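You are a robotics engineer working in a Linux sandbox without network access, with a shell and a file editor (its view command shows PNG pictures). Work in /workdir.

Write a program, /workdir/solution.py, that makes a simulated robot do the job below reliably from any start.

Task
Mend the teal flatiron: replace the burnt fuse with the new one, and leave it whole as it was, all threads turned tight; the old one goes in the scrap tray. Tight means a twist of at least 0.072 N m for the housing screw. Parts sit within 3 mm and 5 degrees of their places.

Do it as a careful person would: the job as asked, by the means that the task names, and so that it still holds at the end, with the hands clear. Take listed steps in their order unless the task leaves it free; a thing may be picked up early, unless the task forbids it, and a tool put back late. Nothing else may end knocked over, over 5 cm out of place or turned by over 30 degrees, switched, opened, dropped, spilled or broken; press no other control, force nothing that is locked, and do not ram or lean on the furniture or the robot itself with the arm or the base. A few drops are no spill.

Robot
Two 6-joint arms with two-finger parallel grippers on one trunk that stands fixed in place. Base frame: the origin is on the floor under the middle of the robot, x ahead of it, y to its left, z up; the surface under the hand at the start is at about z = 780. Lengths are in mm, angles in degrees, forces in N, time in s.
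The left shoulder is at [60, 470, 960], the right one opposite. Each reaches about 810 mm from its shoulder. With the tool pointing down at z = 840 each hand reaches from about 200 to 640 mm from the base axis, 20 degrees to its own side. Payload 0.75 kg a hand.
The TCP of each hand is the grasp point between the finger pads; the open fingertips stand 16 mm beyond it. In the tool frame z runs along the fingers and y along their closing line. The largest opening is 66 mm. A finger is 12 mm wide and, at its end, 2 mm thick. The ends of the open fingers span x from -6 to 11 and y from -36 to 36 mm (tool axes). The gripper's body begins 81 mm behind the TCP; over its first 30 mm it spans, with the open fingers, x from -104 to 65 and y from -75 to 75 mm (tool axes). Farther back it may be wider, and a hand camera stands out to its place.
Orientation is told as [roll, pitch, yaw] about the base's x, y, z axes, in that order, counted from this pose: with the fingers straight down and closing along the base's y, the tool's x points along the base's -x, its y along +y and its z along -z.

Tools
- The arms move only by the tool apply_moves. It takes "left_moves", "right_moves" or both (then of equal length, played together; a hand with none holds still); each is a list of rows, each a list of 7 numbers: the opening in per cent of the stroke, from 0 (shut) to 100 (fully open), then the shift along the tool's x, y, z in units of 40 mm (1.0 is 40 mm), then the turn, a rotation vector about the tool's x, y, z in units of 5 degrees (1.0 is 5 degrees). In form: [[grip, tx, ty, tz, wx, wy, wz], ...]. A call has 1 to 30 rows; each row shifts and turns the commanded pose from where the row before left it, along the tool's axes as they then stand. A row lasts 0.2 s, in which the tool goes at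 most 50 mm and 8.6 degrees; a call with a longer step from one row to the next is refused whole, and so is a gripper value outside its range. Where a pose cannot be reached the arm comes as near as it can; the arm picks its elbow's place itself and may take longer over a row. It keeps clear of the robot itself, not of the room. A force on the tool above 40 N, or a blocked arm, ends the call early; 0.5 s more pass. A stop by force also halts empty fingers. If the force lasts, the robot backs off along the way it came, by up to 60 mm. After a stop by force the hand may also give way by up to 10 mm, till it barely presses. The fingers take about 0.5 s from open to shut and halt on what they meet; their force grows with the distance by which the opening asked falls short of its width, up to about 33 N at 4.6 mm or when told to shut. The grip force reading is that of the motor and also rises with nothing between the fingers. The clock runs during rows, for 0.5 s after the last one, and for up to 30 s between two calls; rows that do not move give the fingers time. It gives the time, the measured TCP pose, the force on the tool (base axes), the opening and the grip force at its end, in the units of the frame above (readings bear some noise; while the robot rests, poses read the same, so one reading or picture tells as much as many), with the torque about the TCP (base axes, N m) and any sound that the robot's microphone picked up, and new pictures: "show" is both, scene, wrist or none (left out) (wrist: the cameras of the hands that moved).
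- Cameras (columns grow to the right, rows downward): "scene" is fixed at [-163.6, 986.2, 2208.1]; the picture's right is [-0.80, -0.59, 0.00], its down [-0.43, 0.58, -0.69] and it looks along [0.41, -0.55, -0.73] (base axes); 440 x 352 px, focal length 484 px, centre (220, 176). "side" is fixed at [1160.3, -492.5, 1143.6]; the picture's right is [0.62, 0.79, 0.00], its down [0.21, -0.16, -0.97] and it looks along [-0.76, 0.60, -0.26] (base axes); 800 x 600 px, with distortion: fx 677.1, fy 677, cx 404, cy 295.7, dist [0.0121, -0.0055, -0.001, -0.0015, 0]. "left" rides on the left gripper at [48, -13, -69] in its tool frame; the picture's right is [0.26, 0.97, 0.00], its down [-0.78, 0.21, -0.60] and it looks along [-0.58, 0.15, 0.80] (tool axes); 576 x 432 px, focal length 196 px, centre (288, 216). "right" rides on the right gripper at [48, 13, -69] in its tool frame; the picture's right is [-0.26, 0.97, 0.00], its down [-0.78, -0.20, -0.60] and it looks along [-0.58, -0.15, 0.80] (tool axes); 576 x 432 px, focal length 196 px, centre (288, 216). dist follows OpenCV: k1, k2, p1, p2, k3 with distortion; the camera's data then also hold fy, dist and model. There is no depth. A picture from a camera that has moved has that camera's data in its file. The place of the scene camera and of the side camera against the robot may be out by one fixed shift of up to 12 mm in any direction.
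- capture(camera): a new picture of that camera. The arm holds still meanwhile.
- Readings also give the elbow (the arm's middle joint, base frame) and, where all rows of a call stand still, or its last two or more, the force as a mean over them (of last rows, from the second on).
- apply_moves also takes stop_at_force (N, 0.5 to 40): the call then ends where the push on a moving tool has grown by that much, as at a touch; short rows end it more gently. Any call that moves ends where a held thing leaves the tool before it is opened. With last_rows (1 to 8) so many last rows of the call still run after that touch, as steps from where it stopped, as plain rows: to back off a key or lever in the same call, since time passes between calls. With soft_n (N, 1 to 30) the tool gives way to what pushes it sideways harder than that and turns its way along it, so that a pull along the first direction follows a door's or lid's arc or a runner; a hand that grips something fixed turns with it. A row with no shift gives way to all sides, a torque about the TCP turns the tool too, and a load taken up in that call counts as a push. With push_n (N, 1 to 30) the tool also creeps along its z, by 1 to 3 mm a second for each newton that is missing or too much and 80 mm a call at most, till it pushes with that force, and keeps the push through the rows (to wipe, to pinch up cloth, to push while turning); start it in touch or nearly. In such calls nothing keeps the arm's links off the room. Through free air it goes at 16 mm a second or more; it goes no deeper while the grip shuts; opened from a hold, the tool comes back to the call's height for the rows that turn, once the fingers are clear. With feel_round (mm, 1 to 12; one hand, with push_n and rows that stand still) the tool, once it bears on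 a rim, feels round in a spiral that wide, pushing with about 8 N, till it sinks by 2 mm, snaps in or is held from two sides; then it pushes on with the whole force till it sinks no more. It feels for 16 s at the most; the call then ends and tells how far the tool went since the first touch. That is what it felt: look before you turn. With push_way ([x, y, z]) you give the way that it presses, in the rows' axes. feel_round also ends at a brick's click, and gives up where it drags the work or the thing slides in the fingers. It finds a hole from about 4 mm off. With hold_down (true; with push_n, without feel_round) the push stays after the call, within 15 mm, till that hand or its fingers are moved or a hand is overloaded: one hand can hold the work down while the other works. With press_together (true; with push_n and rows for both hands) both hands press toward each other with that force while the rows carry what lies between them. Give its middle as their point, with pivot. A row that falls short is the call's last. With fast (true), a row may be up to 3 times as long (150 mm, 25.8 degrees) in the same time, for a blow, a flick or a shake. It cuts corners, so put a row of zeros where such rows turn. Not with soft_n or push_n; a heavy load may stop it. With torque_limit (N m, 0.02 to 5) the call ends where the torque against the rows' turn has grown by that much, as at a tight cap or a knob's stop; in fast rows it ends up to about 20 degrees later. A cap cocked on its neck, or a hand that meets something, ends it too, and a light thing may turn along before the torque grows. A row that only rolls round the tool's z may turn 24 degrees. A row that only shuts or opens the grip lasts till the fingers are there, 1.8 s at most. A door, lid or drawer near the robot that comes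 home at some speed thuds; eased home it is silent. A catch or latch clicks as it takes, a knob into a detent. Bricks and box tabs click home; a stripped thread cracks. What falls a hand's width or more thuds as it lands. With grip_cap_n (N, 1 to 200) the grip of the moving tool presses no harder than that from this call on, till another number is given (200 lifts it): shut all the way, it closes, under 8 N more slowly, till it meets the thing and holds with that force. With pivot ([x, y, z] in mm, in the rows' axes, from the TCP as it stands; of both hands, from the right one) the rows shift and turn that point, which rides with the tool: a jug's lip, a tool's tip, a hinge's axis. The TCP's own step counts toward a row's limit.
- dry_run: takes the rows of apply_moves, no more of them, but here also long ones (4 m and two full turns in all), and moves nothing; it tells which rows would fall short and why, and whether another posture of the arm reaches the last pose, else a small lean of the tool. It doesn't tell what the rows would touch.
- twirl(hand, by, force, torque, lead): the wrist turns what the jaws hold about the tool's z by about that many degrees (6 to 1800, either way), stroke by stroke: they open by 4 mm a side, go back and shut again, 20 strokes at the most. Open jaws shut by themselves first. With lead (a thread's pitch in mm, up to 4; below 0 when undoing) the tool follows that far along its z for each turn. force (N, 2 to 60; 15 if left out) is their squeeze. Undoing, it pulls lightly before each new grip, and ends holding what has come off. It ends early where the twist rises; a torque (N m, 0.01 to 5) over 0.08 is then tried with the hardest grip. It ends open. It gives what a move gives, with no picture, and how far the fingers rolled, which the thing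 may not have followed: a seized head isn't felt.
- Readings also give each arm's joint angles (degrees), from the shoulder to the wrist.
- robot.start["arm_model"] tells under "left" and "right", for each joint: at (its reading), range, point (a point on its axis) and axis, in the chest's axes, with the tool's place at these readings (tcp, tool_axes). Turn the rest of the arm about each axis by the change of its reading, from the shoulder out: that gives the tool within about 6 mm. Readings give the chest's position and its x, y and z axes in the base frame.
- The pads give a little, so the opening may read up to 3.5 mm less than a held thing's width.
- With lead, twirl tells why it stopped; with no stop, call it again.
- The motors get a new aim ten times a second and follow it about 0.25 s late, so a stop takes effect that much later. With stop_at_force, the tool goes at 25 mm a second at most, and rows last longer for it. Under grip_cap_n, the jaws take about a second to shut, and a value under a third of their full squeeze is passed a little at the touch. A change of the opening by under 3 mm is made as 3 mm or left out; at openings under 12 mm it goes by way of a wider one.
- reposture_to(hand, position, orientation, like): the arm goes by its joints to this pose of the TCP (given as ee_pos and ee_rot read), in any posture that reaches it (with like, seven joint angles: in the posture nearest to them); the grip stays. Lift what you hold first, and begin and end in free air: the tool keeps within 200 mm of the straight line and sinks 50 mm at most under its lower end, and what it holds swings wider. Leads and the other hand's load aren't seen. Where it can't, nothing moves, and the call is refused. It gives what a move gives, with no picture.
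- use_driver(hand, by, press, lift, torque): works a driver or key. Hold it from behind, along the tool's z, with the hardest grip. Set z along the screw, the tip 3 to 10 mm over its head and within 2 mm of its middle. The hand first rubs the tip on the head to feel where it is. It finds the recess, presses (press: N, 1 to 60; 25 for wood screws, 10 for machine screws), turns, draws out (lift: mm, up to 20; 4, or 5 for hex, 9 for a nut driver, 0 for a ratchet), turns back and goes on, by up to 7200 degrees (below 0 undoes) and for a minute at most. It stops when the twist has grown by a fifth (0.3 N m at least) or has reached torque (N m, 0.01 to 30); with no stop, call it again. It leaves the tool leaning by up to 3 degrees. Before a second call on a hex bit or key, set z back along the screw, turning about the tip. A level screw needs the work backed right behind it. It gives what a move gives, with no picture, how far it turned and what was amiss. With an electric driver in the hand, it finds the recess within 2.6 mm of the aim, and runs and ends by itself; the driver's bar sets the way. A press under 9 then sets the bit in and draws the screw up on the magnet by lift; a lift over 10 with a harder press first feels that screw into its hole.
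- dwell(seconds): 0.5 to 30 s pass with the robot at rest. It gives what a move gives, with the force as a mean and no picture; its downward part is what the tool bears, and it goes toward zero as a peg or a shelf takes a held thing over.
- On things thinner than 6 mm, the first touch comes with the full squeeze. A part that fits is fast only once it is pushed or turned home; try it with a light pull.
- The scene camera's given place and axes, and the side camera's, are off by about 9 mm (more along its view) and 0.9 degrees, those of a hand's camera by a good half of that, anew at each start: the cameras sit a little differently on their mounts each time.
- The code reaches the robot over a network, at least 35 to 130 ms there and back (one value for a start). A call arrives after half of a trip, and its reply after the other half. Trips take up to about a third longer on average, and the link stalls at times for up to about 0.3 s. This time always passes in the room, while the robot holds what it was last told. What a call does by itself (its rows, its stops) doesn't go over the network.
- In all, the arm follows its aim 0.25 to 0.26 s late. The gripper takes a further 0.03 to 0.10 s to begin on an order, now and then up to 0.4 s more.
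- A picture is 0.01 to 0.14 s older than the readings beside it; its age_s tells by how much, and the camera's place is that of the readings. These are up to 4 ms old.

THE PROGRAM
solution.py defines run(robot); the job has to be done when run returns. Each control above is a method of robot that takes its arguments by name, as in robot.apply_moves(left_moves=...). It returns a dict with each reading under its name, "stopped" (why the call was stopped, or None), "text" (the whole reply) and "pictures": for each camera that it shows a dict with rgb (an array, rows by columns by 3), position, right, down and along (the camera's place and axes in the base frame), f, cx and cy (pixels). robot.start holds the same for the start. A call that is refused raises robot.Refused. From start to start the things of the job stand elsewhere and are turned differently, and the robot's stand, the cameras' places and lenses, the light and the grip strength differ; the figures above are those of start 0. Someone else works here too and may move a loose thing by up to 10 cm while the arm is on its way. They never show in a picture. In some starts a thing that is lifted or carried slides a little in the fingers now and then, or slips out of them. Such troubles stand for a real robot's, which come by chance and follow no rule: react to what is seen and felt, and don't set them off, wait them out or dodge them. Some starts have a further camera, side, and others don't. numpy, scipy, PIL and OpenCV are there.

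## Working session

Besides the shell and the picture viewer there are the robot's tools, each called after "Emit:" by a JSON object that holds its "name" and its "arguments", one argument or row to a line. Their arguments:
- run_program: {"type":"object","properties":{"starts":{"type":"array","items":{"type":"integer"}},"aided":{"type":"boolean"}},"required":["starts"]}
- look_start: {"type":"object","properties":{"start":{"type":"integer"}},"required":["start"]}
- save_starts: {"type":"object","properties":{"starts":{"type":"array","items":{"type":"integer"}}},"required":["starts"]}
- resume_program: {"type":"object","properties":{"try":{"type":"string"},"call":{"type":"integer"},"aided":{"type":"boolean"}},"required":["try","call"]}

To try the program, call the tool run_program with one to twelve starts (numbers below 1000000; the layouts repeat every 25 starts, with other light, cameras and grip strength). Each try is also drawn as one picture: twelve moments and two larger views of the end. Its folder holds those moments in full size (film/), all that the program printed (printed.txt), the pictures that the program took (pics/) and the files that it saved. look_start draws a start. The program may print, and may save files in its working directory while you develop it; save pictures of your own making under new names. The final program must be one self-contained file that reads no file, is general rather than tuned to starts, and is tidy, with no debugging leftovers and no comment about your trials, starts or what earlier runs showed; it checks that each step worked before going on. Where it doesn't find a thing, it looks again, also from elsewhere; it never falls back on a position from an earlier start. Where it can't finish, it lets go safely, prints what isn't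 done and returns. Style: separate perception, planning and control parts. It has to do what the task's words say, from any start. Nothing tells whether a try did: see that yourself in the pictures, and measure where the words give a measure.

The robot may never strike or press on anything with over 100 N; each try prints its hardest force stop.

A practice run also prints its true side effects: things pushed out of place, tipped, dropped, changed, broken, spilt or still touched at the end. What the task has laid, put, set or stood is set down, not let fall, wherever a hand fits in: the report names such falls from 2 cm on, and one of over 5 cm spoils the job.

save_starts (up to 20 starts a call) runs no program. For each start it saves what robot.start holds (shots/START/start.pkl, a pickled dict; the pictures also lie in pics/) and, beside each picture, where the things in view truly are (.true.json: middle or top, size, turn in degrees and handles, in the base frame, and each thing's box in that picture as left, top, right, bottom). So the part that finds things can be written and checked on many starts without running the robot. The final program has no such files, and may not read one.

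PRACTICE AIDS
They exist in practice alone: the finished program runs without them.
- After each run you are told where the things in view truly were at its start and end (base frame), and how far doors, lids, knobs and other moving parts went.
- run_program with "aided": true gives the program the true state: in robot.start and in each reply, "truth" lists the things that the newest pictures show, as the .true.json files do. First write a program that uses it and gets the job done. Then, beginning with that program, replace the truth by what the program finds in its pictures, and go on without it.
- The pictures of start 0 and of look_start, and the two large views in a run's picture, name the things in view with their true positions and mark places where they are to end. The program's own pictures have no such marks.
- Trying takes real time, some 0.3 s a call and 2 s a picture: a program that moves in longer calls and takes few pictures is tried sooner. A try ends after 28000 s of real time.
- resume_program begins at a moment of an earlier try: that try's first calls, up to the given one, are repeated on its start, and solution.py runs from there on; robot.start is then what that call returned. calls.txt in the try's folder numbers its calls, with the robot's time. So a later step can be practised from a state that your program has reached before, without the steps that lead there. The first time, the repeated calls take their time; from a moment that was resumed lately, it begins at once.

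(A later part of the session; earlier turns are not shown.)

```bash
cd /workdir; cat src/a_geometry.py src/b_calib.py src/c_shapes.py
```

```text
import contextlib
import itertools
from collections import namedtuple

import cv2
import numpy as np
from scipy import ndimage
from scipy.interpolate import CubicSpline
from scipy.spatial import ConvexHull
from scipy.spatial.transform import Rotation

UP = np.array([0.0, 0.0, 1.0])
TOOL_DOWN = np.diag([-1.0, 1.0, -1.0])


def unit(v):
    return v / (np.linalg.norm(v, axis=-1, keepdims=True) + 1e-12)


def turn(vector):
    """Rotation matrix of a rotation vector given in degrees."""
    return cv2.Rodrigues(np.radians(np.asarray(vector, float)))[0]


def turn_of(matrix):
    """Rotation vector, in degrees, of a rotation matrix."""
    return Rotation.from_matrix(matrix[:3, :3]).as_rotvec(degrees=True)


def frame(position=(0, 0, 0), rotation=None):
    pose = np.eye(4)
    pose[:3, 3] = position
    if rotation is not None:
        pose[:3, :3] = rotation
    return pose


def inverse(pose):
    return frame(-pose[:3, :3].T @ pose[:3, 3], pose[:3, :3].T)


def apply(pose, points):
    return np.asarray(points, float) @ pose[:3, :3].T + pose[:3, 3]


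def shifted(pose, shift):
    return frame(shift) @ pose


def raised(pose, height):
    return shifted(pose, (0, 0, height))


def blend(a, b, share):
    """The pose that lies the given share of the way from a to b."""
    return frame(a[:3, 3] + share * (b[:3, 3] - a[:3, 3]),
                 a[:3, :3] @ turn(share * turn_of(a[:3, :3].T @ b[:3, :3])))


def offset(a, b):
    """Shift (mm) and turn (degrees) that lead from pose a to pose b, in base axes."""
    return np.r_[b[:3, 3] - a[:3, 3], turn_of(b[:3, :3] @ a[:3, :3].T)]


def heading(pose):
    return float(np.degrees(np.arctan2(pose[1, 0], pose[0, 0])))


def wrap(angle, period=360.0):
    return (angle + period / 2) % period - period / 2


def pose_of_reading(position, roll_pitch_yaw):
    return frame(position, Rotation.from_euler("xyz", roll_pitch_yaw, degrees=True).as_matrix() @ TOOL_DOWN)


class Chain:
    """Kinematics of one arm. Joints in degrees: swing, shoulder, elbow, twist, wrist, roll."""

    USED = [0, 1, 3, 4, 5, 6]
    FLANGE = np.array([[0.0, 0.0, 1.0], [0.0, 1.0, 0.0], [-1.0, 0.0, 0.0]])

    def __init__(self, model, chest):
        points = np.array(model["point"]) + chest
        mirror = np.sign(model["axis"][0][2])
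        self.signs = np.array([mirror, 1, 1, mirror, 1, mirror])
        self.shoulder = points[1]
        self.upper = np.linalg.norm(points[3] - points[1])
        self.fore = np.linalg.norm(points[5] - points[3])
        self.hand = np.linalg.norm(np.array(model["tcp"]) + chest - points[5])
        self.crank = 90 - model["at"][1] - np.degrees(np.arcsin((points[3] - points[1])[2] / self.upper))
        limits = np.sort(np.array(model["range"])[self.USED] * self.signs[:, None], axis=1)
        self.low, self.high = limits[:, 0], limits[:, 1]

    def joints_of(self, angles):
        return np.array(angles)[self.USED] * self.signs

    def forward(self, q, jacobian=False):
        """Tool pose, and if wanted its motion (mm, degrees) for one degree of each joint."""
        swing = turn([0, 0, q[0]])
        elbow = self.shoulder + swing @ turn([0, q[1] + self.crank, 0])[:, 2] * self.upper
        fore = swing @ turn([0, q[1] + q[2] - 90, 0])
        wrist = elbow + fore[:, 0] * self.fore
        hand = fore @ turn([q[3], 0, 0]) @ turn([0, q[4], 0])
        pose = frame(wrist + hand[:, 0] * self.hand, hand @ turn([q[5], 0, 0]) @ self.FLANGE)
        if not jacobian:
            return pose
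        axes = np.array([UP, swing[:, 1], swing[:, 1], fore[:, 0], hand[:, 1], hand[:, 0]])
        arms = pose[:3, 3] - np.array([self.shoulder, self.shoulder, elbow, wrist, wrist, wrist])
        return pose, np.vstack([np.radians(np.cross(axes, arms)).T, axes.T])

    def stretch(self, pose):
        """Distance of the wrist from the shoulder when the tool has this pose."""
        return np.linalg.norm(pose[:3, 3] - pose[:3, 2] * self.hand - self.shoulder)

    def solve(self, pose):
        """Elbow-up joints for a pose; the arm is fully stretched if the pose is too far."""
        wrist = pose[:3, 3] - pose[:3, 2] * self.hand - self.shoulder
        span = np.linalg.norm(wrist)
        bend = np.arccos(np.clip((span ** 2 - self.upper ** 2 - self.fore ** 2) / (2 * self.upper * self.fore), -1, 1))
        rise = np.arcsin(wrist[2] / span) + np.arctan2(self.fore * np.sin(bend), self.upper + self.fore * np.cos(bend))
        q = np.array([np.degrees(np.arctan2(wrist[1], wrist[0])), 90 - np.degrees(rise) - self.crank,
                      np.degrees(bend) + self.crank, 0, 0, 0])
        rest = (turn([0, 0, q[0]]) @ turn([0, q[1] + q[2] - 90, 0])).T @ pose[:3, :3] @ self.FLANGE.T
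        q[3:] = np.degrees([np.arctan2(rest[1, 0], -rest[2, 0]), np.arccos(np.clip(rest[0, 0], -1, 1)),
                            np.arctan2(rest[0, 1], rest[0, 2])])
        return q


class Calibration:
    """Maps an arm's joint readings to the true poses of its tool and camera.

    Values: joint offsets (6), sag of four joints under gravity (4), shift (3) and tilt (2) of the
    arm's foot, shift (3) and turn (3) of the camera on its mount.
    """

    SPREAD = np.array([2.0] * 3 + [2.5] * 3 + [0.4] * 4 + [7.0] * 3 + [0.7] * 2 + [4.0] * 3 + [0.4] * 3)

    def __init__(self, chain, mount):
        self.chain = chain
        self.mount = mount
        self.values = np.zeros(len(self.SPREAD))

    def _errors(self, q, values):
        errors = values[:6].copy()
        errors[1:5] += values[6:10] * self.chain.forward(q, True)[1][2, 1:5] / np.radians(500.0)
        return errors

    def _foot(self, values):
        pivot = self.chain.shoulder
        return frame(pivot + values[10:13], turn([values[13], values[14], 0])) @ frame(-pivot)

    def camera_in_tool(self, values=None):
        values = self.values if values is None else values
        return frame(values[15:18], turn(values[18:21])) @ self.mount

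    def tool(self, q, values=None):
        values = self.values if values is None else values
        return self._foot(values) @ self.chain.forward(q + self._errors(q, values))

    def camera(self, q, values=None):
        return self.tool(q, values) @ self.camera_in_tool(values)

    def stretch(self, pose):
        return self.chain.stretch(inverse(self._foot(self.values)) @ pose)

    def joints(self, pose):
        """The joint readings at which the tool truly has this pose."""
        true = self.chain.solve(inverse(self._foot(self.values)) @ pose)
        return true - self._errors(true - self.values[:6], self.values)


class Solid:
    """A convex piece of a thing. A crisp one is measured by its outline, and by its creases if they show."""

    def __init__(self, colour, *corners, crisp=True, creases=True):
        self.colour, self.crisp, self.creases = colour, crisp, creases
        self.corners = np.vstack(corners)
        self.middle = (self.corners.min(0) + self.corners.max(0)) / 2
        self.radius = np.linalg.norm(self.corners - self.middle, axis=1).max()
        self.hull = ConvexHull(self.corners)
        self.planes = np.unique(self.hull.equations.round(5), axis=0)

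    def edges(self, spacing):
        """Points along the edges, the edges' directions there and the planes of the two faces that meet."""
        hull = self.hull
        face, slot = np.nonzero(hull.neighbors > np.arange(len(hull.neighbors))[:, None])
        sides = hull.equations[np.c_[face, hull.neighbors[face, slot]]]
        first, second = (self.corners[hull.simplices[face, (slot + k) % 3]] for k in (1, 2))
        lengths = np.linalg.norm(second - first, axis=1)
        bent = np.sum(sides[:, 0, :3] * sides[:, 1, :3], axis=1) < 0.99999
        counts = np.maximum(lengths / spacing, 1).astype(int) * (bent & (lengths > 0.6))
        edge = np.repeat(np.arange(len(face)), counts)
        share = (np.arange(len(edge)) - (np.cumsum(counts) - counts)[edge] + 0.5) / counts[edge]
        return first[edge] + (second - first)[edge] * share[:, None], unit(second - first)[edge], sides[edge]


class Shape:
    """A rigid part made of solids, with points along its edges to measure it by and to keep clear of."""

    def __init__(self, *solids):
        self.solids = solids
        self.corners = np.vstack([solid.corners for solid in solids])
        edges = [solid.edges(2.5) for solid in solids]
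        points, self.tangents, self.sides = (np.vstack(each) for each in zip(*edges))
        counts = [len(each[0]) for each in edges]
        self.points, self.crisp = points, np.repeat([solid.crisp for solid in solids], counts)
        self.sharp = (np.repeat([solid.creases for solid in solids], counts)
                      & (np.sum(self.sides[:, 0, :3] * self.sides[:, 1, :3], axis=1) < 0.45))
        self.low, self.high = self.corners.min(0), self.corners.max(0)
        self.skin = points[np.unique(points // 6, axis=0, return_index=True)[1]]


PAINT = 0.1


def box(xs, ys, zs):
    ys = ys if np.ndim(ys) else (-ys, ys)
    return np.array(list(itertools.product(xs, ys, zs)), float)


def rod(x, y, radius, zs):
    angles = np.linspace(0, 2 * np.pi, 16, endpoint=False)
    return np.vstack([np.c_[x + radius * np.cos(angles), y + radius * np.sin(angles), np.full(16, z)] for z in zs])


def mark(x, y, radius, z):
    return rod(x, y, radius, (z, z + PAINT))


def layer(xs, widths, zs, between=(0, 1), inner=None):
    """Corners of a boat-shaped layer, from its half widths at even steps along x."""
    shares = np.linspace(*between, 15 if between == (0, 1) else 6)
    x = xs[0] + shares * (xs[1] - xs[0])
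    y = CubicSpline(np.linspace(0, 1, len(widths)), widths)(shares)
    other = -y if inner is None else np.full(len(y), inner)
    return np.vstack([np.c_[x, side, np.full(len(x), z)] for z in zs for side in (y, other)])


def rounded(xs, half_width, radius, zs):
    return np.vstack([rod(x, y, radius, zs) for x in (xs[0] + radius, xs[1] - radius)
                      for y in (radius - half_width, half_width - radius)])


def mirrored(corners):
    return corners * (1, -1, 1)


WOOD, TEAL, WHITE, RED = (165, 153, 125), (50, 135, 135), (215, 208, 198), (185, 65, 62)
BLACK, BLUE, STEEL, BRASS = (60, 62, 72), (165, 190, 195), (150, 148, 143), (150, 120, 45)
DARK, SOOT, PINK, BROWN = (36, 36, 36), (55, 45, 38), (185, 105, 90), (150, 115, 80)

# All parts of the iron are given where they sit in it: x toward its nose, z up from the job board.
SCREWS = {"rear": -107.9, "nose": 81}
NEEDLE_X, FUSE_X = 54.1, -70.8
FLOOR, POST_TOP, SKIRT_TOP, BOX_TOP, TANK_TOP, DECK, HANDLE_TOP = 12.9, 58.2, 29.8, 43.9, 55.0, 62.0, 133.3

BOARD = Shape(Solid(WOOD, box((-403.1, 377.2), (-219.9, 100.0), (-11.4, 0))))


def holder_walls(inner=(6.3, 18.3), outer=(8.5, 20.3), top=15.0):
    for side in (1, -1):
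        yield box((FUSE_X + side * inner[0], FUSE_X + side * outer[0]), outer[1], (FLOOR, top))
        yield box((FUSE_X - outer[0], FUSE_X + outer[0]), (side * inner[1], side * outer[1]), (FLOOR, top))


def fuse_piece(ys):
    half = 6.2
    return box((FUSE_X - half, FUSE_X + half), ys, (FLOOR, 23.9))


SOLEPLATE = Shape(
    Solid(STEEL, layer((-113.3, 111.5), (47.4, 51.7, 51.1, 44.3, 28.4, 3.5), (0, 6.8)), creases=False),
    Solid(STEEL, layer((-108.0, 98.0), (40.0, 45.0, 44.5, 39.0, 25.0, 2.0), (0, FLOOR)), crisp=False),
    Solid(PINK, box((6.9,), 35.6, (FLOOR, FLOOR + PAINT)), box((69.9,), 13.9, (FLOOR, FLOOR + PAINT))),
    Solid(BRASS, rod(NEEDLE_X, 0, 7.1, (FLOOR, 18.5))),
    *(Solid(BRASS, rod(-95.9, side * 28.5, 4.9, (15, 18.1))) for side in (1, -1)),
    *(Solid(BRASS, wall, creases=False) for wall in holder_walls()),
    *(Solid(STEEL, rod(x, 0, 4.9, (FLOOR, POST_TOP)), creases=False) for x in SCREWS.values()),
    *(Solid(DARK, mark(x, 0, 2.8, POST_TOP)) for x in SCREWS.values()),
    Solid(DARK, box((-140.7, -123.6), 29.8, (7.0, 19.7)), creases=False),
    Solid(STEEL, box((-134.0, -131.9), 12.0, (19, 38.0))))

FUSE_END, FUSE_CAP = 18.1, 12.5
BURNT_FUSE = Shape(Solid(SOOT, fuse_piece(FUSE_END), creases=False))
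NEW_FUSE = Shape(
    Solid(WHITE, fuse_piece(FUSE_CAP)),
    *(Solid(BRASS, fuse_piece((side * FUSE_CAP, side * FUSE_END)), creases=False) for side in (1, -1)))

SKIRT = Shape(
    Solid(BLACK, layer((-123.6, 124.9), (54.9, 60.2, 60.0, 51.9, 33.4, 3.6), (SKIRT_TOP,)),
          layer((-123.4, 125.2), (55.0, 59.8, 59.9, 51.5, 32.5, 3.3), (6.2,))),
    Solid(BLACK, box((-42.8, 7.2), 14.0, (SKIRT_TOP,)), box((-43.5, 5.2), 12.1, (BOX_TOP,))),
    Solid(DARK, mark(-8.0, 0, 7.0, BOX_TOP)),
    Solid(DARK, box((-34.0, -26.0), 7.0, (BOX_TOP, BOX_TOP + PAINT))),
    Solid(DARK, mark(NEEDLE_X, 0, 4.4, SKIRT_TOP)))


def tank_layer(between, inner=None):
    return layer((-95.6, 68.8), (47.2, 49.4, 49.1, 45.5, 37.3, 24.3), (SKIRT_TOP, TANK_TOP), between, inner)


TANK_OPENING, TANK_SLOT = (31.4 / 100, 62.9 / 100), 15.0
TANK = Shape(
    Solid(BLUE, tank_layer((0, TANK_OPENING[0]))),
    Solid(BLUE, tank_layer((TANK_OPENING[1], 1))),
    Solid(BLUE, tank_layer(TANK_OPENING, TANK_SLOT)),
    Solid(BLUE, mirrored(tank_layer(TANK_OPENING, TANK_SLOT))),
    Solid(RED, rod(NEEDLE_X, 0, 7.9, (TANK_TOP, TANK_TOP + 1))),
    Solid(BLACK, mark(NEEDLE_X, 0, 4, TANK_TOP + 1), crisp=False))

HOUSING = Shape(
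    Solid(TEAL, layer((-122.5, 122.4), (53.2, 58.6, 58.4, 50.6, 32.7, 3.8), (29.5,)),
          layer((-119.5, 118.5), (49.8, 55.0, 54.6, 46.9, 29.3, 2.1), (59.3,)),
          layer((-115.4, 111.0), (44.3, 49.6, 51.7, 43.8, 24.9, 0.1), (DECK,))),
    Solid(TEAL, rounded((-91, 38), 42, 16, (61,)), rounded((-90, 36), 37, 18, (75,)), crisp=False),
    Solid(WHITE, rounded((-89, 34), 34, 20, (76,)), rounded((-88, 26), 16, 11, (113,)), crisp=False),
    Solid(TEAL, rounded((-88, 26), 16, 11, (113,)), rounded((-87, 24), 13, 10, (123,)), crisp=False),
    Solid(TEAL, rounded((-88.1, -40), 14.1, 6.8, (122.7,)), rod(10.2, 0, 14.4, (122.8,)),
          rounded((-87.7, -40), 14.6, 9.4, (125.9,)), rod(6.2, 0, 14.8, (126.0,)),
          rounded((-85.7, -40), 13.8, 10.7, (130.0,)), rod(1.7, 0, 13.9, (130.6,)),
          rounded((-76.3, -40), 10.0, 7.4, (133.4,)), rod(0.1, 0, 9.9, (133.2,)), creases=False))

HANDLE = Shape(*HOUSING.solids[1:])

NEEDLE = Shape(Solid(RED, rod(NEEDLE_X, 0, 10.9, (61.4, 80.8)), rod(NEEDLE_X, 0, 9.1, (81.7,))))

LOOSE_NEEDLE = Shape(Solid(RED, rod(NEEDLE_X, 0, 3, (16, DECK)), crisp=False),
                     Solid(RED, rod(NEEDLE_X, 0, 12, (DECK, 88)), crisp=False))

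HEEL_FACES = -140.4, -126.4
HEEL = Shape(
    Solid(WHITE, box(HEEL_FACES, 42.6, (18.8,)), box(HEEL_FACES, 44.8, (26.4,)), box(HEEL_FACES, 44.5, (42.9,)),
          box(HEEL_FACES, 35.4, (95.8,)), box(HEEL_FACES, 30.1, (102.3,)), box(HEEL_FACES, 22.9, (104.3,))),
    Solid(WHITE, box((-130, -93.3), 29.9, (62.4, 70.9))),
    Solid(DARK, mark(85.0, 0, 8.0, HEEL_FACES[0] - PAINT)[:, ::-1]))

HEADS = {end: Shape(Solid(STEEL, rod(x, 0, 3.9, (DECK, 65.2)), creases=False))
         for end, x in SCREWS.items()}

TRAY_FLOOR, TRAY_RIM = 4.0, rounded((-48.8, 48.8), 38.6, 6.1, (0, 20.6))
TRAY = Shape(Solid(RED, rounded((-48.8, 48.8), 38.6, 6.1, (0, TRAY_FLOOR)), creases=False),
             *(Solid(RED, TRAY_RIM[side * TRAY_RIM[:, axis] > inner], creases=False)
               for side in (1, -1) for axis, inner in enumerate((44.7, 34.5))))

# The finger on the tool's +y side when the hand is shut.
FINGER_WAIST = box((-14.3, 15.9), (3.6, 17.7), (-20,))
FINGER = Shape(
    Solid(DARK, box((-1.5, 8.4), (0.2, 1.9), (16.7,)), FINGER_WAIST, creases=False),
    Solid(DARK, FINGER_WAIST, box((-20, 21), (1, 26), (-36,)), box((-28, 28), (1, 29), (-58, -78)), crisp=False))
PALM = Shape(Solid(DARK, box((-104, 65), 80, (-76, -210))), Solid(DARK, box((38, 62), 30, (-61, -76))))

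# Room that one hand leaves round the other.
OTHER_HAND = Shape(Solid(DARK, box((-12, 19), 12, (20,)), box((-44, 44), 45, (-60,))),
                   Solid(DARK, box((-122, 83), 98, (-56, -230))))

# Room that the hands stay out of without looking: behind the board, and while travelling close over it.
BACKDROP = Shape(Solid(DARK, box((-500, 500), (-400, -245), (-12, 260))))
ODDS_AND_ENDS = Shape(Solid(DARK, box((-500, 500), (-400, 200), (-12, 24))))
```

```bash
cd /workdir; cat src/c_vision.py
```

```text
EDGE_TRUST = 0.5
UNSEEN = 0.12


def tone(rgb):
    return np.log(np.asarray(rgb, np.float32) + 10)


def likeness(tones, wanted):
    """How well colours agree, from 0 to 1. Light and shade count less than hue."""
    gap = tones - wanted
    level = gap.mean(-1)
    allowed = 0.07 + 0.3 * np.linalg.norm(wanted - wanted.mean(-1, keepdims=True), axis=-1)
    hue = np.sum((gap - level[..., None]) ** 2, axis=-1) / allowed ** 2
    return 1 / (1 + hue + (level / 0.45) ** 2)


class Thing:
    """Shapes that move as one, and where they are."""

    def __init__(self, shapes, pose, name=""):
        self.shapes, self.pose, self.name = list(shapes), pose, name

    @property
    def solids(self):
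        return [solid for shape in self.shapes for solid in shape.solids]

    @property
    def corners(self):
        return np.vstack([shape.corners for shape in self.shapes])

    @property
    def middle(self):
        corners = self.corners
        return (corners.min(0) + corners.max(0)) / 2

    @property
    def foot(self):
        """The height, in its own frame, of what it stands on."""
        return self.shapes[0].corners[:, 2].min()

    @property
    def place(self):
        return apply(self.pose, self.middle)

    @property
    def size(self):
        return np.linalg.norm(np.ptp(self.corners, axis=0))

    @property
    def fewest_edges(self):
        """How many edge points have to be in view to tell it from something else."""
        return 0.4 * self.size

    @property
    def headings(self):
        """The turns at which to try it in a search: half a circle if both its ends look alike."""
        return range(0, 180 if self.shapes[0] in (NEW_FUSE, BURNT_FUSE, TRAY) else 360, 12)

    def at(self, pose):
        return Thing(self.shapes, pose)


def fingers_of(tool, gap):
    return [Thing([FINGER], tool @ np.diag([1.0, side, 1.0, 1.0]) @ frame((0, gap / 2, 0))) for side in (1, -1)]


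def cast(origin, rays, things):
    """Follows unit rays to what they hit first: its distance, its colour, the light on it, the thing's index."""
    count = len(rays)
    depth, colour, light, owner = np.full(count, np.inf), np.zeros((count, 3)), np.ones(count), np.full(count, -1)
    for index, thing in enumerate(things):
        eye, ways = apply(inverse(thing.pose), origin), rays @ thing.pose[:3, :3]
        for solid in thing.solids:
            toward = solid.middle - eye
            near = np.flatnonzero(toward @ toward - (ways @ toward) ** 2 < solid.radius ** 2)
            slope = ways[near] @ solid.planes[:, :3].T
            reach = -(solid.planes[:, :3] @ eye + solid.planes[:, 3]) / np.where(slope == 0, 1e-12, slope)
            entries = np.where(slope < 0, reach, -np.inf)
            entry = entries.max(1)
            hit = (entry > 0) & (entry < np.where(slope >= 0, reach, np.inf).min(1)) & (entry < depth[near])
            near = near[hit]
            depth[near], colour[near], owner[near] = entry[hit], solid.colour, index
            light[near] = 0.7 + 0.3 * solid.planes[entries[hit].argmax(1), :3] @ thing.pose[2, :3]
    return depth, colour, light, owner


class View:
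    """What a hand's camera sees at given joint readings and opening."""

    def __init__(self, picture, calibration, q, gap):
        self.rgb = picture["rgb"]
        self.f, self.centre = picture["f"], np.array([picture["cx"], picture["cy"]])
        self.size = np.array(self.rgb.shape[1::-1])
        self.calibration, self.q, self.gap = calibration, q, gap
        self.refresh()

    def refresh(self):
        self.camera, self.tool = self.calibration.camera(self.q), self.calibration.tool(self.q)
        self.eye = self.camera[:3, 3]
        self.fingers = fingers_of(self.tool, self.gap)

    def project(self, points, camera=None):
        camera = self.camera if camera is None else camera
        local = (points - camera[:3, 3]) @ camera[:3, :3]
        return local[..., :2] / np.maximum(local[..., 2:], 1e-3) * self.f + self.centre

    def rays(self, pixels):
        return unit(np.c_[(pixels - self.centre) / self.f, np.ones(len(pixels))]) @ self.camera[:3, :3].T

    def inside(self, pixels, margin=4):
        return ((pixels > margin) & (pixels < self.size - margin)).all(-1)

    def colours(self, pixels):
        grid = (pixels - 0.5).astype(np.float32).reshape(len(pixels), -1, 2)
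        found = cv2.remap(self.rgb, grid, None, cv2.INTER_LINEAR, borderMode=cv2.BORDER_REPLICATE)
        return found.reshape(*pixels.shape[:-1], 3)

    def pixel_grid(self, step):
        return np.mgrid[step / 2:self.size[0]:step, step / 2:self.size[1]:step].reshape(2, -1).T

    def develop(self, gains):
        """Smooths the grain and applies colour gains."""
        self.rgb = cv2.GaussianBlur(self.rgb.astype(np.float32), (0, 0), 0.6) * np.float32(gains)

    def balance(self, board, others):
        """Takes the camera's colour cast and exposure out, going by the bare board. Returns the gains."""
        pixels = self.pixel_grid(10)
        bare = cast(self.eye, self.rays(pixels), [board] + others + self.fingers)[3] == 0
        if bare.sum() >= 25:
            gains = np.array(WOOD) / np.maximum(np.median(self.colours(pixels[bare]), axis=0), 1)
            if np.ptp(np.log(gains)) < 0.45 and abs(np.log(gains.mean())) < 0.8:
                self.rgb = self.rgb * np.float32(gains)
                return gains
        return np.ones(3)


class Outline:
    """The edge points of a thing that a view should show, and where it does show them."""

    def __init__(self, view, thing, others):
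        self.view = view
        eye = np.r_[apply(inverse(thing.pose), view.eye), 1]
        facing = np.vstack([shape.sides @ eye for shape in thing.shapes]) > 0
        sharp = np.concatenate([shape.sharp for shape in thing.shapes])
        crisp = np.concatenate([shape.crisp for shape in thing.shapes])
        index = np.flatnonzero(crisp & ((facing[:, 0] != facing[:, 1]) | (facing.all(1) & sharp)))
        points = np.vstack([shape.points for shape in thing.shapes])[index]
        tangents = np.vstack([shape.tangents for shape in thing.shapes])[index]
        places = apply(thing.pose, points)
        pixels = view.project(places)
        along = view.project(apply(thing.pose, points + 0.1 * tangents)) - pixels
        normals = unit(along)[:, ::-1] * (1, -1)
        distance = np.linalg.norm(places - view.eye, axis=1)
        keep = np.flatnonzero(view.inside(pixels) & (np.linalg.norm(along, axis=1) * distance > 0.03 * view.f))
        scene = [thing] + others
        keep = keep[cast(view.eye, view.rays(pixels[keep]), scene)[0] > distance[keep] - 0.8]
        keep = keep[np.unique(np.c_[pixels[keep] // 3, np.abs(normals[keep, 0]) > 0.7], axis=0, return_index=True)[1]]
        probes = (pixels[keep, None] + normals[keep, None] * np.array([[-1.5], [1.5], [-4], [4]])).reshape(-1, 2)
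        depth, colour, light, owner = cast(view.eye, view.rays(probes), scene)
        hidden = ((owner > 0) & (depth < np.repeat(distance[keep], 4) - 3)).reshape(-1, 4).any(1)
        known, wanted = (owner >= 0).reshape(-1, 4), tone(colour * light[:, None]).reshape(-1, 4, 3)
        clear = ~hidden & (np.linalg.norm(wanted[:, 0] - wanted[:, 1], axis=1) > 0.15)
        keep, known, wanted = keep[clear], known[clear], wanted[clear]
        self.points, self.normals, self.pixels = points[keep], normals[keep], pixels[keep]
        self.known, self.wanted = known[:, :2], wanted[:, :2]
        crowded = (np.linalg.norm(wanted[:, :2] - wanted[:, 2:], axis=2) > 0.5).any(1)
        self.worth = np.where(crowded, 0.35, 1.0)
        self.weights = np.zeros(len(keep))

    def search(self, reach):
        """Looks across each edge, so many pixels either way, for a step between the colours that belong there."""
        if not len(self.points):
            return self
        steps = np.arange(-reach - 3, reach + 4)
        line = self.pixels[:, None] + self.normals[:, None] * steps[:, None]
        along = self.normals[:, None, ::-1] * (1, -1)
        profile = sum(self.view.colours(line + along * k) for k in (-1, 0, 1)) / 3
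        slope = np.linalg.norm(profile[:, 2:] - profile[:, :-2], axis=2)[:, 1:-1]
        before, at, after = slope[:, :-2], slope[:, 1:-1], slope[:, 2:]
        tones = tone(profile)
        sides = tones[:, 1:-5], tones[:, 5:-1]
        change = sides[1] - sides[0]
        strength = np.linalg.norm(change, axis=2)
        score = np.minimum(strength / 0.25, 1) * (strength > 0.06) * (at >= before) * (at > after)
        for k in (0, 1):
            fits = likeness(sides[k], self.wanted[:, None, k])
            score *= np.where(self.known[:, k, None], 0.2 + 0.8 * fits, 0.7) ** 0.7
        agreement = np.sum(unit(change) * unit(self.wanted[:, 1] - self.wanted[:, 0])[:, None], axis=2)
        score *= np.where(self.known.all(1)[:, None], np.clip(0.55 + 0.6 * agreement, 0.15, 1), 1)
        best = np.arange(len(score)), (score * np.sqrt(at) * np.exp(-(steps[3:-3] / (reach + 1)) ** 2)).argmax(1)
        fine = 0.5 * (after[best] - before[best]) / np.maximum(2 * at[best] - before[best] - after[best], 1e-3)
        self.pixels = self.pixels + self.normals * (steps[3:-3][best[1]] + np.clip(fine, -0.5, 0.5))[:, None]
        self.weights = np.minimum(score[best] / 0.35, 1) * self.worth
        return self

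    def misses(self, pose, camera=None):
        """Pixels by which the edges found lie off those of the thing at a pose."""
        return np.sum((self.view.project(apply(pose, self.points), camera) - self.pixels) * self.normals, axis=1)

    def doubt(self, thing, spread):
        """How unsure the thing's pose would remain if all these edges were found."""
        covariance = robust_fit(lambda change: self.misses(moved(thing.pose, thing.middle, change)),
                                self.worth, np.zeros(6), np.array(spread, float), 1, rounds=1)[1]
        return np.sqrt(np.diag(covariance))


def robust_fit(misses, weights, values, spread, scale, rounds=3):
    """Values, expected within their spread of zero, that make most of the misses small; and their covariance."""
    now = misses(values)
    jacobian = np.column_stack([(misses(values + step) - now) / 0.01 for step in np.diag(spread) * 0.01])
    for _ in range(rounds):
        trust = weights / (1 + (now / scale) ** 2) ** 2 * EDGE_TRUST
        system = jacobian.T @ (jacobian * trust[:, None]) + np.eye(len(values))
        values = values - spread * np.linalg.solve(system, jacobian.T @ (now * trust) + values / spread)
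        now = misses(values)
    return values, np.linalg.inv(system) * np.outer(spread, spread)


def moved(pose, pivot, change):
    """A pose after a shift and a turn about a pivot, all in its own axes."""
    return pose @ frame(pivot + change[:3], turn(change[3:])) @ frame(-pivot)


class Sighting:
    """A thing's pose as fitted to its edges in some views, and how well they bear it out."""

    def __init__(self, views, thing, others, spread, reaches=(8, 5, 3, 2), pivot=None):
        pivot = thing.middle if pivot is None else pivot
        change, self.pose = np.zeros(6), thing.pose
        for reach in reaches:
            self.outlines = [Outline(view, thing.at(self.pose), others + view.fingers).search(reach) for view in views]
            weights = np.concatenate([outline.weights for outline in self.outlines])
            change, covariance = robust_fit(lambda c: self.misses(moved(thing.pose, pivot, c)), weights, change,
                                            np.array(spread, float), 0.6 * reach)
            self.pose = moved(thing.pose, pivot, change)
        self.count = len(weights)
        worth = sum(outline.worth.sum() for outline in self.outlines)
        self.quality = float(np.sum(weights * (np.abs(self.misses(self.pose)) < 1.2)) / (worth + 4))
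        self.doubt = np.sqrt(np.diag(covariance))

    def misses(self, pose):
        return np.concatenate([outline.misses(pose) for outline in self.outlines])


def patches(eye, thing, board):
    """Spots on a thing and on the board round it, as seen from a point, and their colours."""
    middle, radius = thing.place, thing.size * 0.6
    across = np.linalg.svd((middle - eye)[None])[2][1:]
    rays = unit(middle - eye + np.mgrid[-1:1:26j, -1:1:26j].reshape(2, -1).T @ across * radius)
    depth, colour, _, owner = cast(eye, rays, [thing])
    own = owner == 0
    round_it = ndimage.binary_dilation(own.reshape(26, 26), iterations=2).ravel() & ~own & (rays[:, 2] < -0.1)
    depth[round_it], colour[round_it] = (board.pose[2, 3] - eye[2]) / rays[round_it, 2], WOOD
    used = own | round_it
    return eye + rays[used] * depth[used, None], colour[used]


def candidates(views, thing, board, screens, radius, turns, count=4):
    """The poses within a radius and a set of turns at which a thing's colours fit the views best."""
    size, middle = thing.size, thing.place
    step = np.clip(size / 20, 3, 10)
    axis = np.arange(-(radius // step), radius // step + 1) * step
    shifts = np.stack(np.meshgrid(axis, axis, [0], indexing="ij"), -1).reshape(-1, 3)
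    poses = [frame(middle, turn([0, 0, angle])) @ frame(-middle) @ thing.pose for angle in turns]
    scores = np.zeros((len(poses), len(shifts)))
    for view in views:
        covered = cast(view.eye, view.rays(view.pixel_grid(4)), screens + view.fingers)[3] >= 0
        shown = np.kron(~covered.reshape(view.size // 4).T, np.ones((4, 4), bool))
        tones = tone(view.rgb)
        fits = {colour: likeness(tones, tone(np.array(colour) * 0.9)) ** 2
                for colour in {solid.colour for solid in thing.solids} | {WOOD}}
        maps = {colour: np.float32(np.where(shown, fit / (sum(fits.values()) + 0.06), UNSEEN))
                for colour, fit in fits.items()}
        moves = np.float32(shifts @ view.camera[:3, :3])[:, None]
        for score, pose in zip(scores, poses):
            places, colours = patches(view.eye, thing.at(pose), board)
            kinds, kind, counts = np.unique(colours, axis=0, return_inverse=True, return_counts=True)
            for index, colour in enumerate(map(tuple, kinds)):
                local = np.float32(apply(inverse(view.camera), places[kind.ravel() == index])) + moves
                pixels = local[..., :2] / np.maximum(local[..., 2:], 1) * np.float32(view.f) + np.float32(view.centre)
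                found = np.concatenate([cv2.remap(maps[colour], part, None, cv2.INTER_NEAREST, borderValue=UNSEEN)
                                        for part in np.array_split(pixels, len(pixels) // 30000 + 1)])
                score += np.log(found.mean(1) + 0.02) * np.sqrt(counts[index]) / np.sqrt(counts).sum()
    scores = np.exp(scores / len(views))
    found = []
    for _ in range(count):
        k, i = np.unravel_index(scores.argmax(), scores.shape)
        if scores[k, i] > 1.5 * UNSEEN:
            found.append((scores[k, i], shifted(poses[k], shifts[i])))
        scores[np.ix_(np.abs(wrap(np.array(turns) - turns[k])) < 35,
                      np.linalg.norm(shifts - shifts[i], axis=1) < size / 4)] = -1
    return found


def find_head(view, place, reach=10.0):
    """Where, level with a place and near it, a screw's head shows as a disc on the teal deck; or None."""
    step = 0.3
    axis = np.arange(-reach - 6, reach + 6, step)
    places = place + np.stack(np.meshgrid(axis, axis, [0], indexing="ij"), -1)[:, :, 0]
    tones = tone(view.colours(view.project(places)))
    teal = np.clip((tones[..., 1:].mean(-1) - tones[..., 0]) / 0.4, 0, 1)
    shown = cast(view.eye, unit(places.reshape(-1, 3) - view.eye), view.fingers)[3].reshape(teal.shape) < 0
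    shown = np.float32(ndimage.binary_erosion(shown, iterations=2))
    radius = np.hypot(*np.mgrid[-20:21, -20:21]) * step

    def mean(zone, if_hidden):
        kernel = np.float32(zone / zone.sum())
        return (cv2.filter2D(teal * shown, -1, kernel) + 0.03 * if_hidden) / (cv2.filter2D(shown, -1, kernel) + 0.03)

    contrast = (mean((radius > 4.1) & (radius < 5.9), 0) - mean(radius < 3.9, 1))[20:-20, 20:-20]
    best = np.unravel_index(contrast.argmax(), contrast.shape)
    return places[20:-20, 20:-20][best] if contrast[best] > 0.4 else None


def calibrate(calibration, outlines, finger_outlines, things, spreads, scale):
    """Fits an arm's calibration, and the poses of some things, to edges found in its views.

    outlines holds one list of Outlines for each thing; finger_outlines holds (Outline, which finger).
    """
    count = len(calibration.SPREAD)
    views = {id(outline.view): outline.view for group in outlines for outline in group}

    def poses(values):
        return [moved(thing.pose, thing.middle, change) for thing, change in zip(things, values[count:].reshape(-1, 6))]

    def misses(values):
        cameras = {key: calibration.camera(view.q, values[:count]) for key, view in views.items()}
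        mount = calibration.camera_in_tool(values[:count])
        return np.concatenate(
            [outline.misses(pose, cameras[id(outline.view)])
             for group, pose in zip(outlines, poses(values)) for outline in group]
            + [outline.misses(fingers_of(np.eye(4), outline.view.gap)[k].pose, mount) for outline, k in finger_outlines])

    weights = np.concatenate([outline.weights * 0.3 for group in outlines for outline in group]
                             + [outline.weights * 0.3 for outline, _ in finger_outlines])
    values = robust_fit(misses, weights, np.r_[calibration.values, np.zeros(6 * len(things))],
                        np.r_[calibration.SPREAD, np.ravel(spreads)], scale)[0]
    calibration.values = values[:count]
    for thing, pose in zip(things, poses(values)):
        thing.pose = pose
    for view in views.values():
        view.refresh()


class BoardMap:
    """Which cells of the job board were last seen bare."""

    CELL = 5.0

    def __init__(self, board):
        self.board = board
        low, high = board.corners.min(0), board.corners.max(0)
        self.cells = np.moveaxis(np.mgrid[low[0] + 2:high[0]:self.CELL, low[1] + 2:high[1]:self.CELL, 0:1], 0, -1)[:, :, 0]
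        self.bare = np.zeros(self.cells.shape[:2], bool)

    def update(self, view, things):
        places = apply(self.board.pose, self.cells.reshape(-1, 3))
        pixels, rays = view.project(places), unit(places - view.eye)
        seen = view.inside(pixels) & (rays[:, 2] < -0.4) & (np.linalg.norm(places - view.eye, axis=1) < 620)
        seen[seen] = cast(view.eye, rays[seen], things + view.fingers)[3] < 0
        seen = ndimage.binary_erosion(seen.reshape(self.bare.shape), border_value=1)
        gap = tone(view.colours(pixels.reshape(*seen.shape, 2))) - tone(WOOD)
        level = gap.mean(-1)
        bare = (np.linalg.norm(gap - level[..., None], axis=-1) < 0.085) & (level > -0.5) & (level < 0.2)
        self.bare[seen & bare] = True
        self.bare[seen & ~bare & (rays[:, 2].reshape(seen.shape) < -0.75)] = False

    def covered(self, thing, margin):
        """The cells under a thing, and those within a margin of it."""
        corners = apply(inverse(self.board.pose) @ thing.pose, thing.corners)[:, :2]
        sides = ConvexHull(corners).equations
        return (self.cells[..., :2] @ sides[:, :2].T + sides[:, 2]).max(-1) < margin


class Bench:
    """What is known of the things at the bench, kept up to date from views."""

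    LYING = (4, 4, 1.0, 0.4, 0.4, 3)
    CLOSE = (2, 2, 1.0, 0.4, 0.4, 1.5)
    UNSURE = (8, 8, 10, 4, 4, 6)

    def __init__(self, iron):
        self.iron = iron
        self.board = Thing([BOARD], iron.pose)
        self.map = BoardMap(self.board)
        self.loose, self.hands = [], []

    def others(self, *left_out):
        return [thing for thing in [self.iron] + self.loose + self.hands if thing not in left_out]

    def laid(self, thing, place, yaw, on=None):
        """The pose of a thing that stands on the board, or at a height, with its middle over a place."""
        height = self.board.pose[2, 3] if on is None else on
        return frame((place[0], place[1], height), turn([0, 0, yaw])) @ frame(-np.r_[thing.middle[:2], thing.foot])

    def ground(self, thing):
        """The height of what a thing stands on: the board, or the floor of the tray."""
        in_tray = any(TRAY in other.shapes and np.linalg.norm(other.place - thing.place) < 40
                      for other in self.others(thing))
        return self.board.pose[2, 3] + TRAY_FLOOR * in_tray

    def sighting(self, thing, views, spread, pose=None, **options):
        return Sighting(views, thing if pose is None else thing.at(pose), self.others(thing) + [self.board],
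                        spread, **options)

    def confirm(self, thing, views, spread=LYING):
        """Corrects a thing's pose if the views show it about where it was."""
        level = self.laid(thing, thing.place, heading(thing.pose), self.ground(thing))
        seen = self.sighting(thing, views, spread, level)
        if seen.quality < 0.5:
            return False
        thing.pose = seen.pose
        return True

    def seek(self, thing, views, radius, turns=range(0, 360, 12), spread=LYING, screens=()):
        """Searches the views for a thing that may have been shifted and turned."""
        best, best_pose = 0, None
        for score, pose in candidates(views, thing, self.board, list(screens), radius, turns):
            pose = self.sighting(thing, views, np.multiply(spread, (2, 2, 1, 1, 1, 3)), pose).pose
            seen = self.sighting(thing, views, spread, pose, reaches=(4, 2, 2))
            if seen.quality > 0.55 and seen.count >= thing.fewest_edges and seen.quality + score > best:
                best, best_pose = seen.quality + score, seen.pose
        if best_pose is not None:
            thing.pose = best_pose
        return best_pose is not None
```

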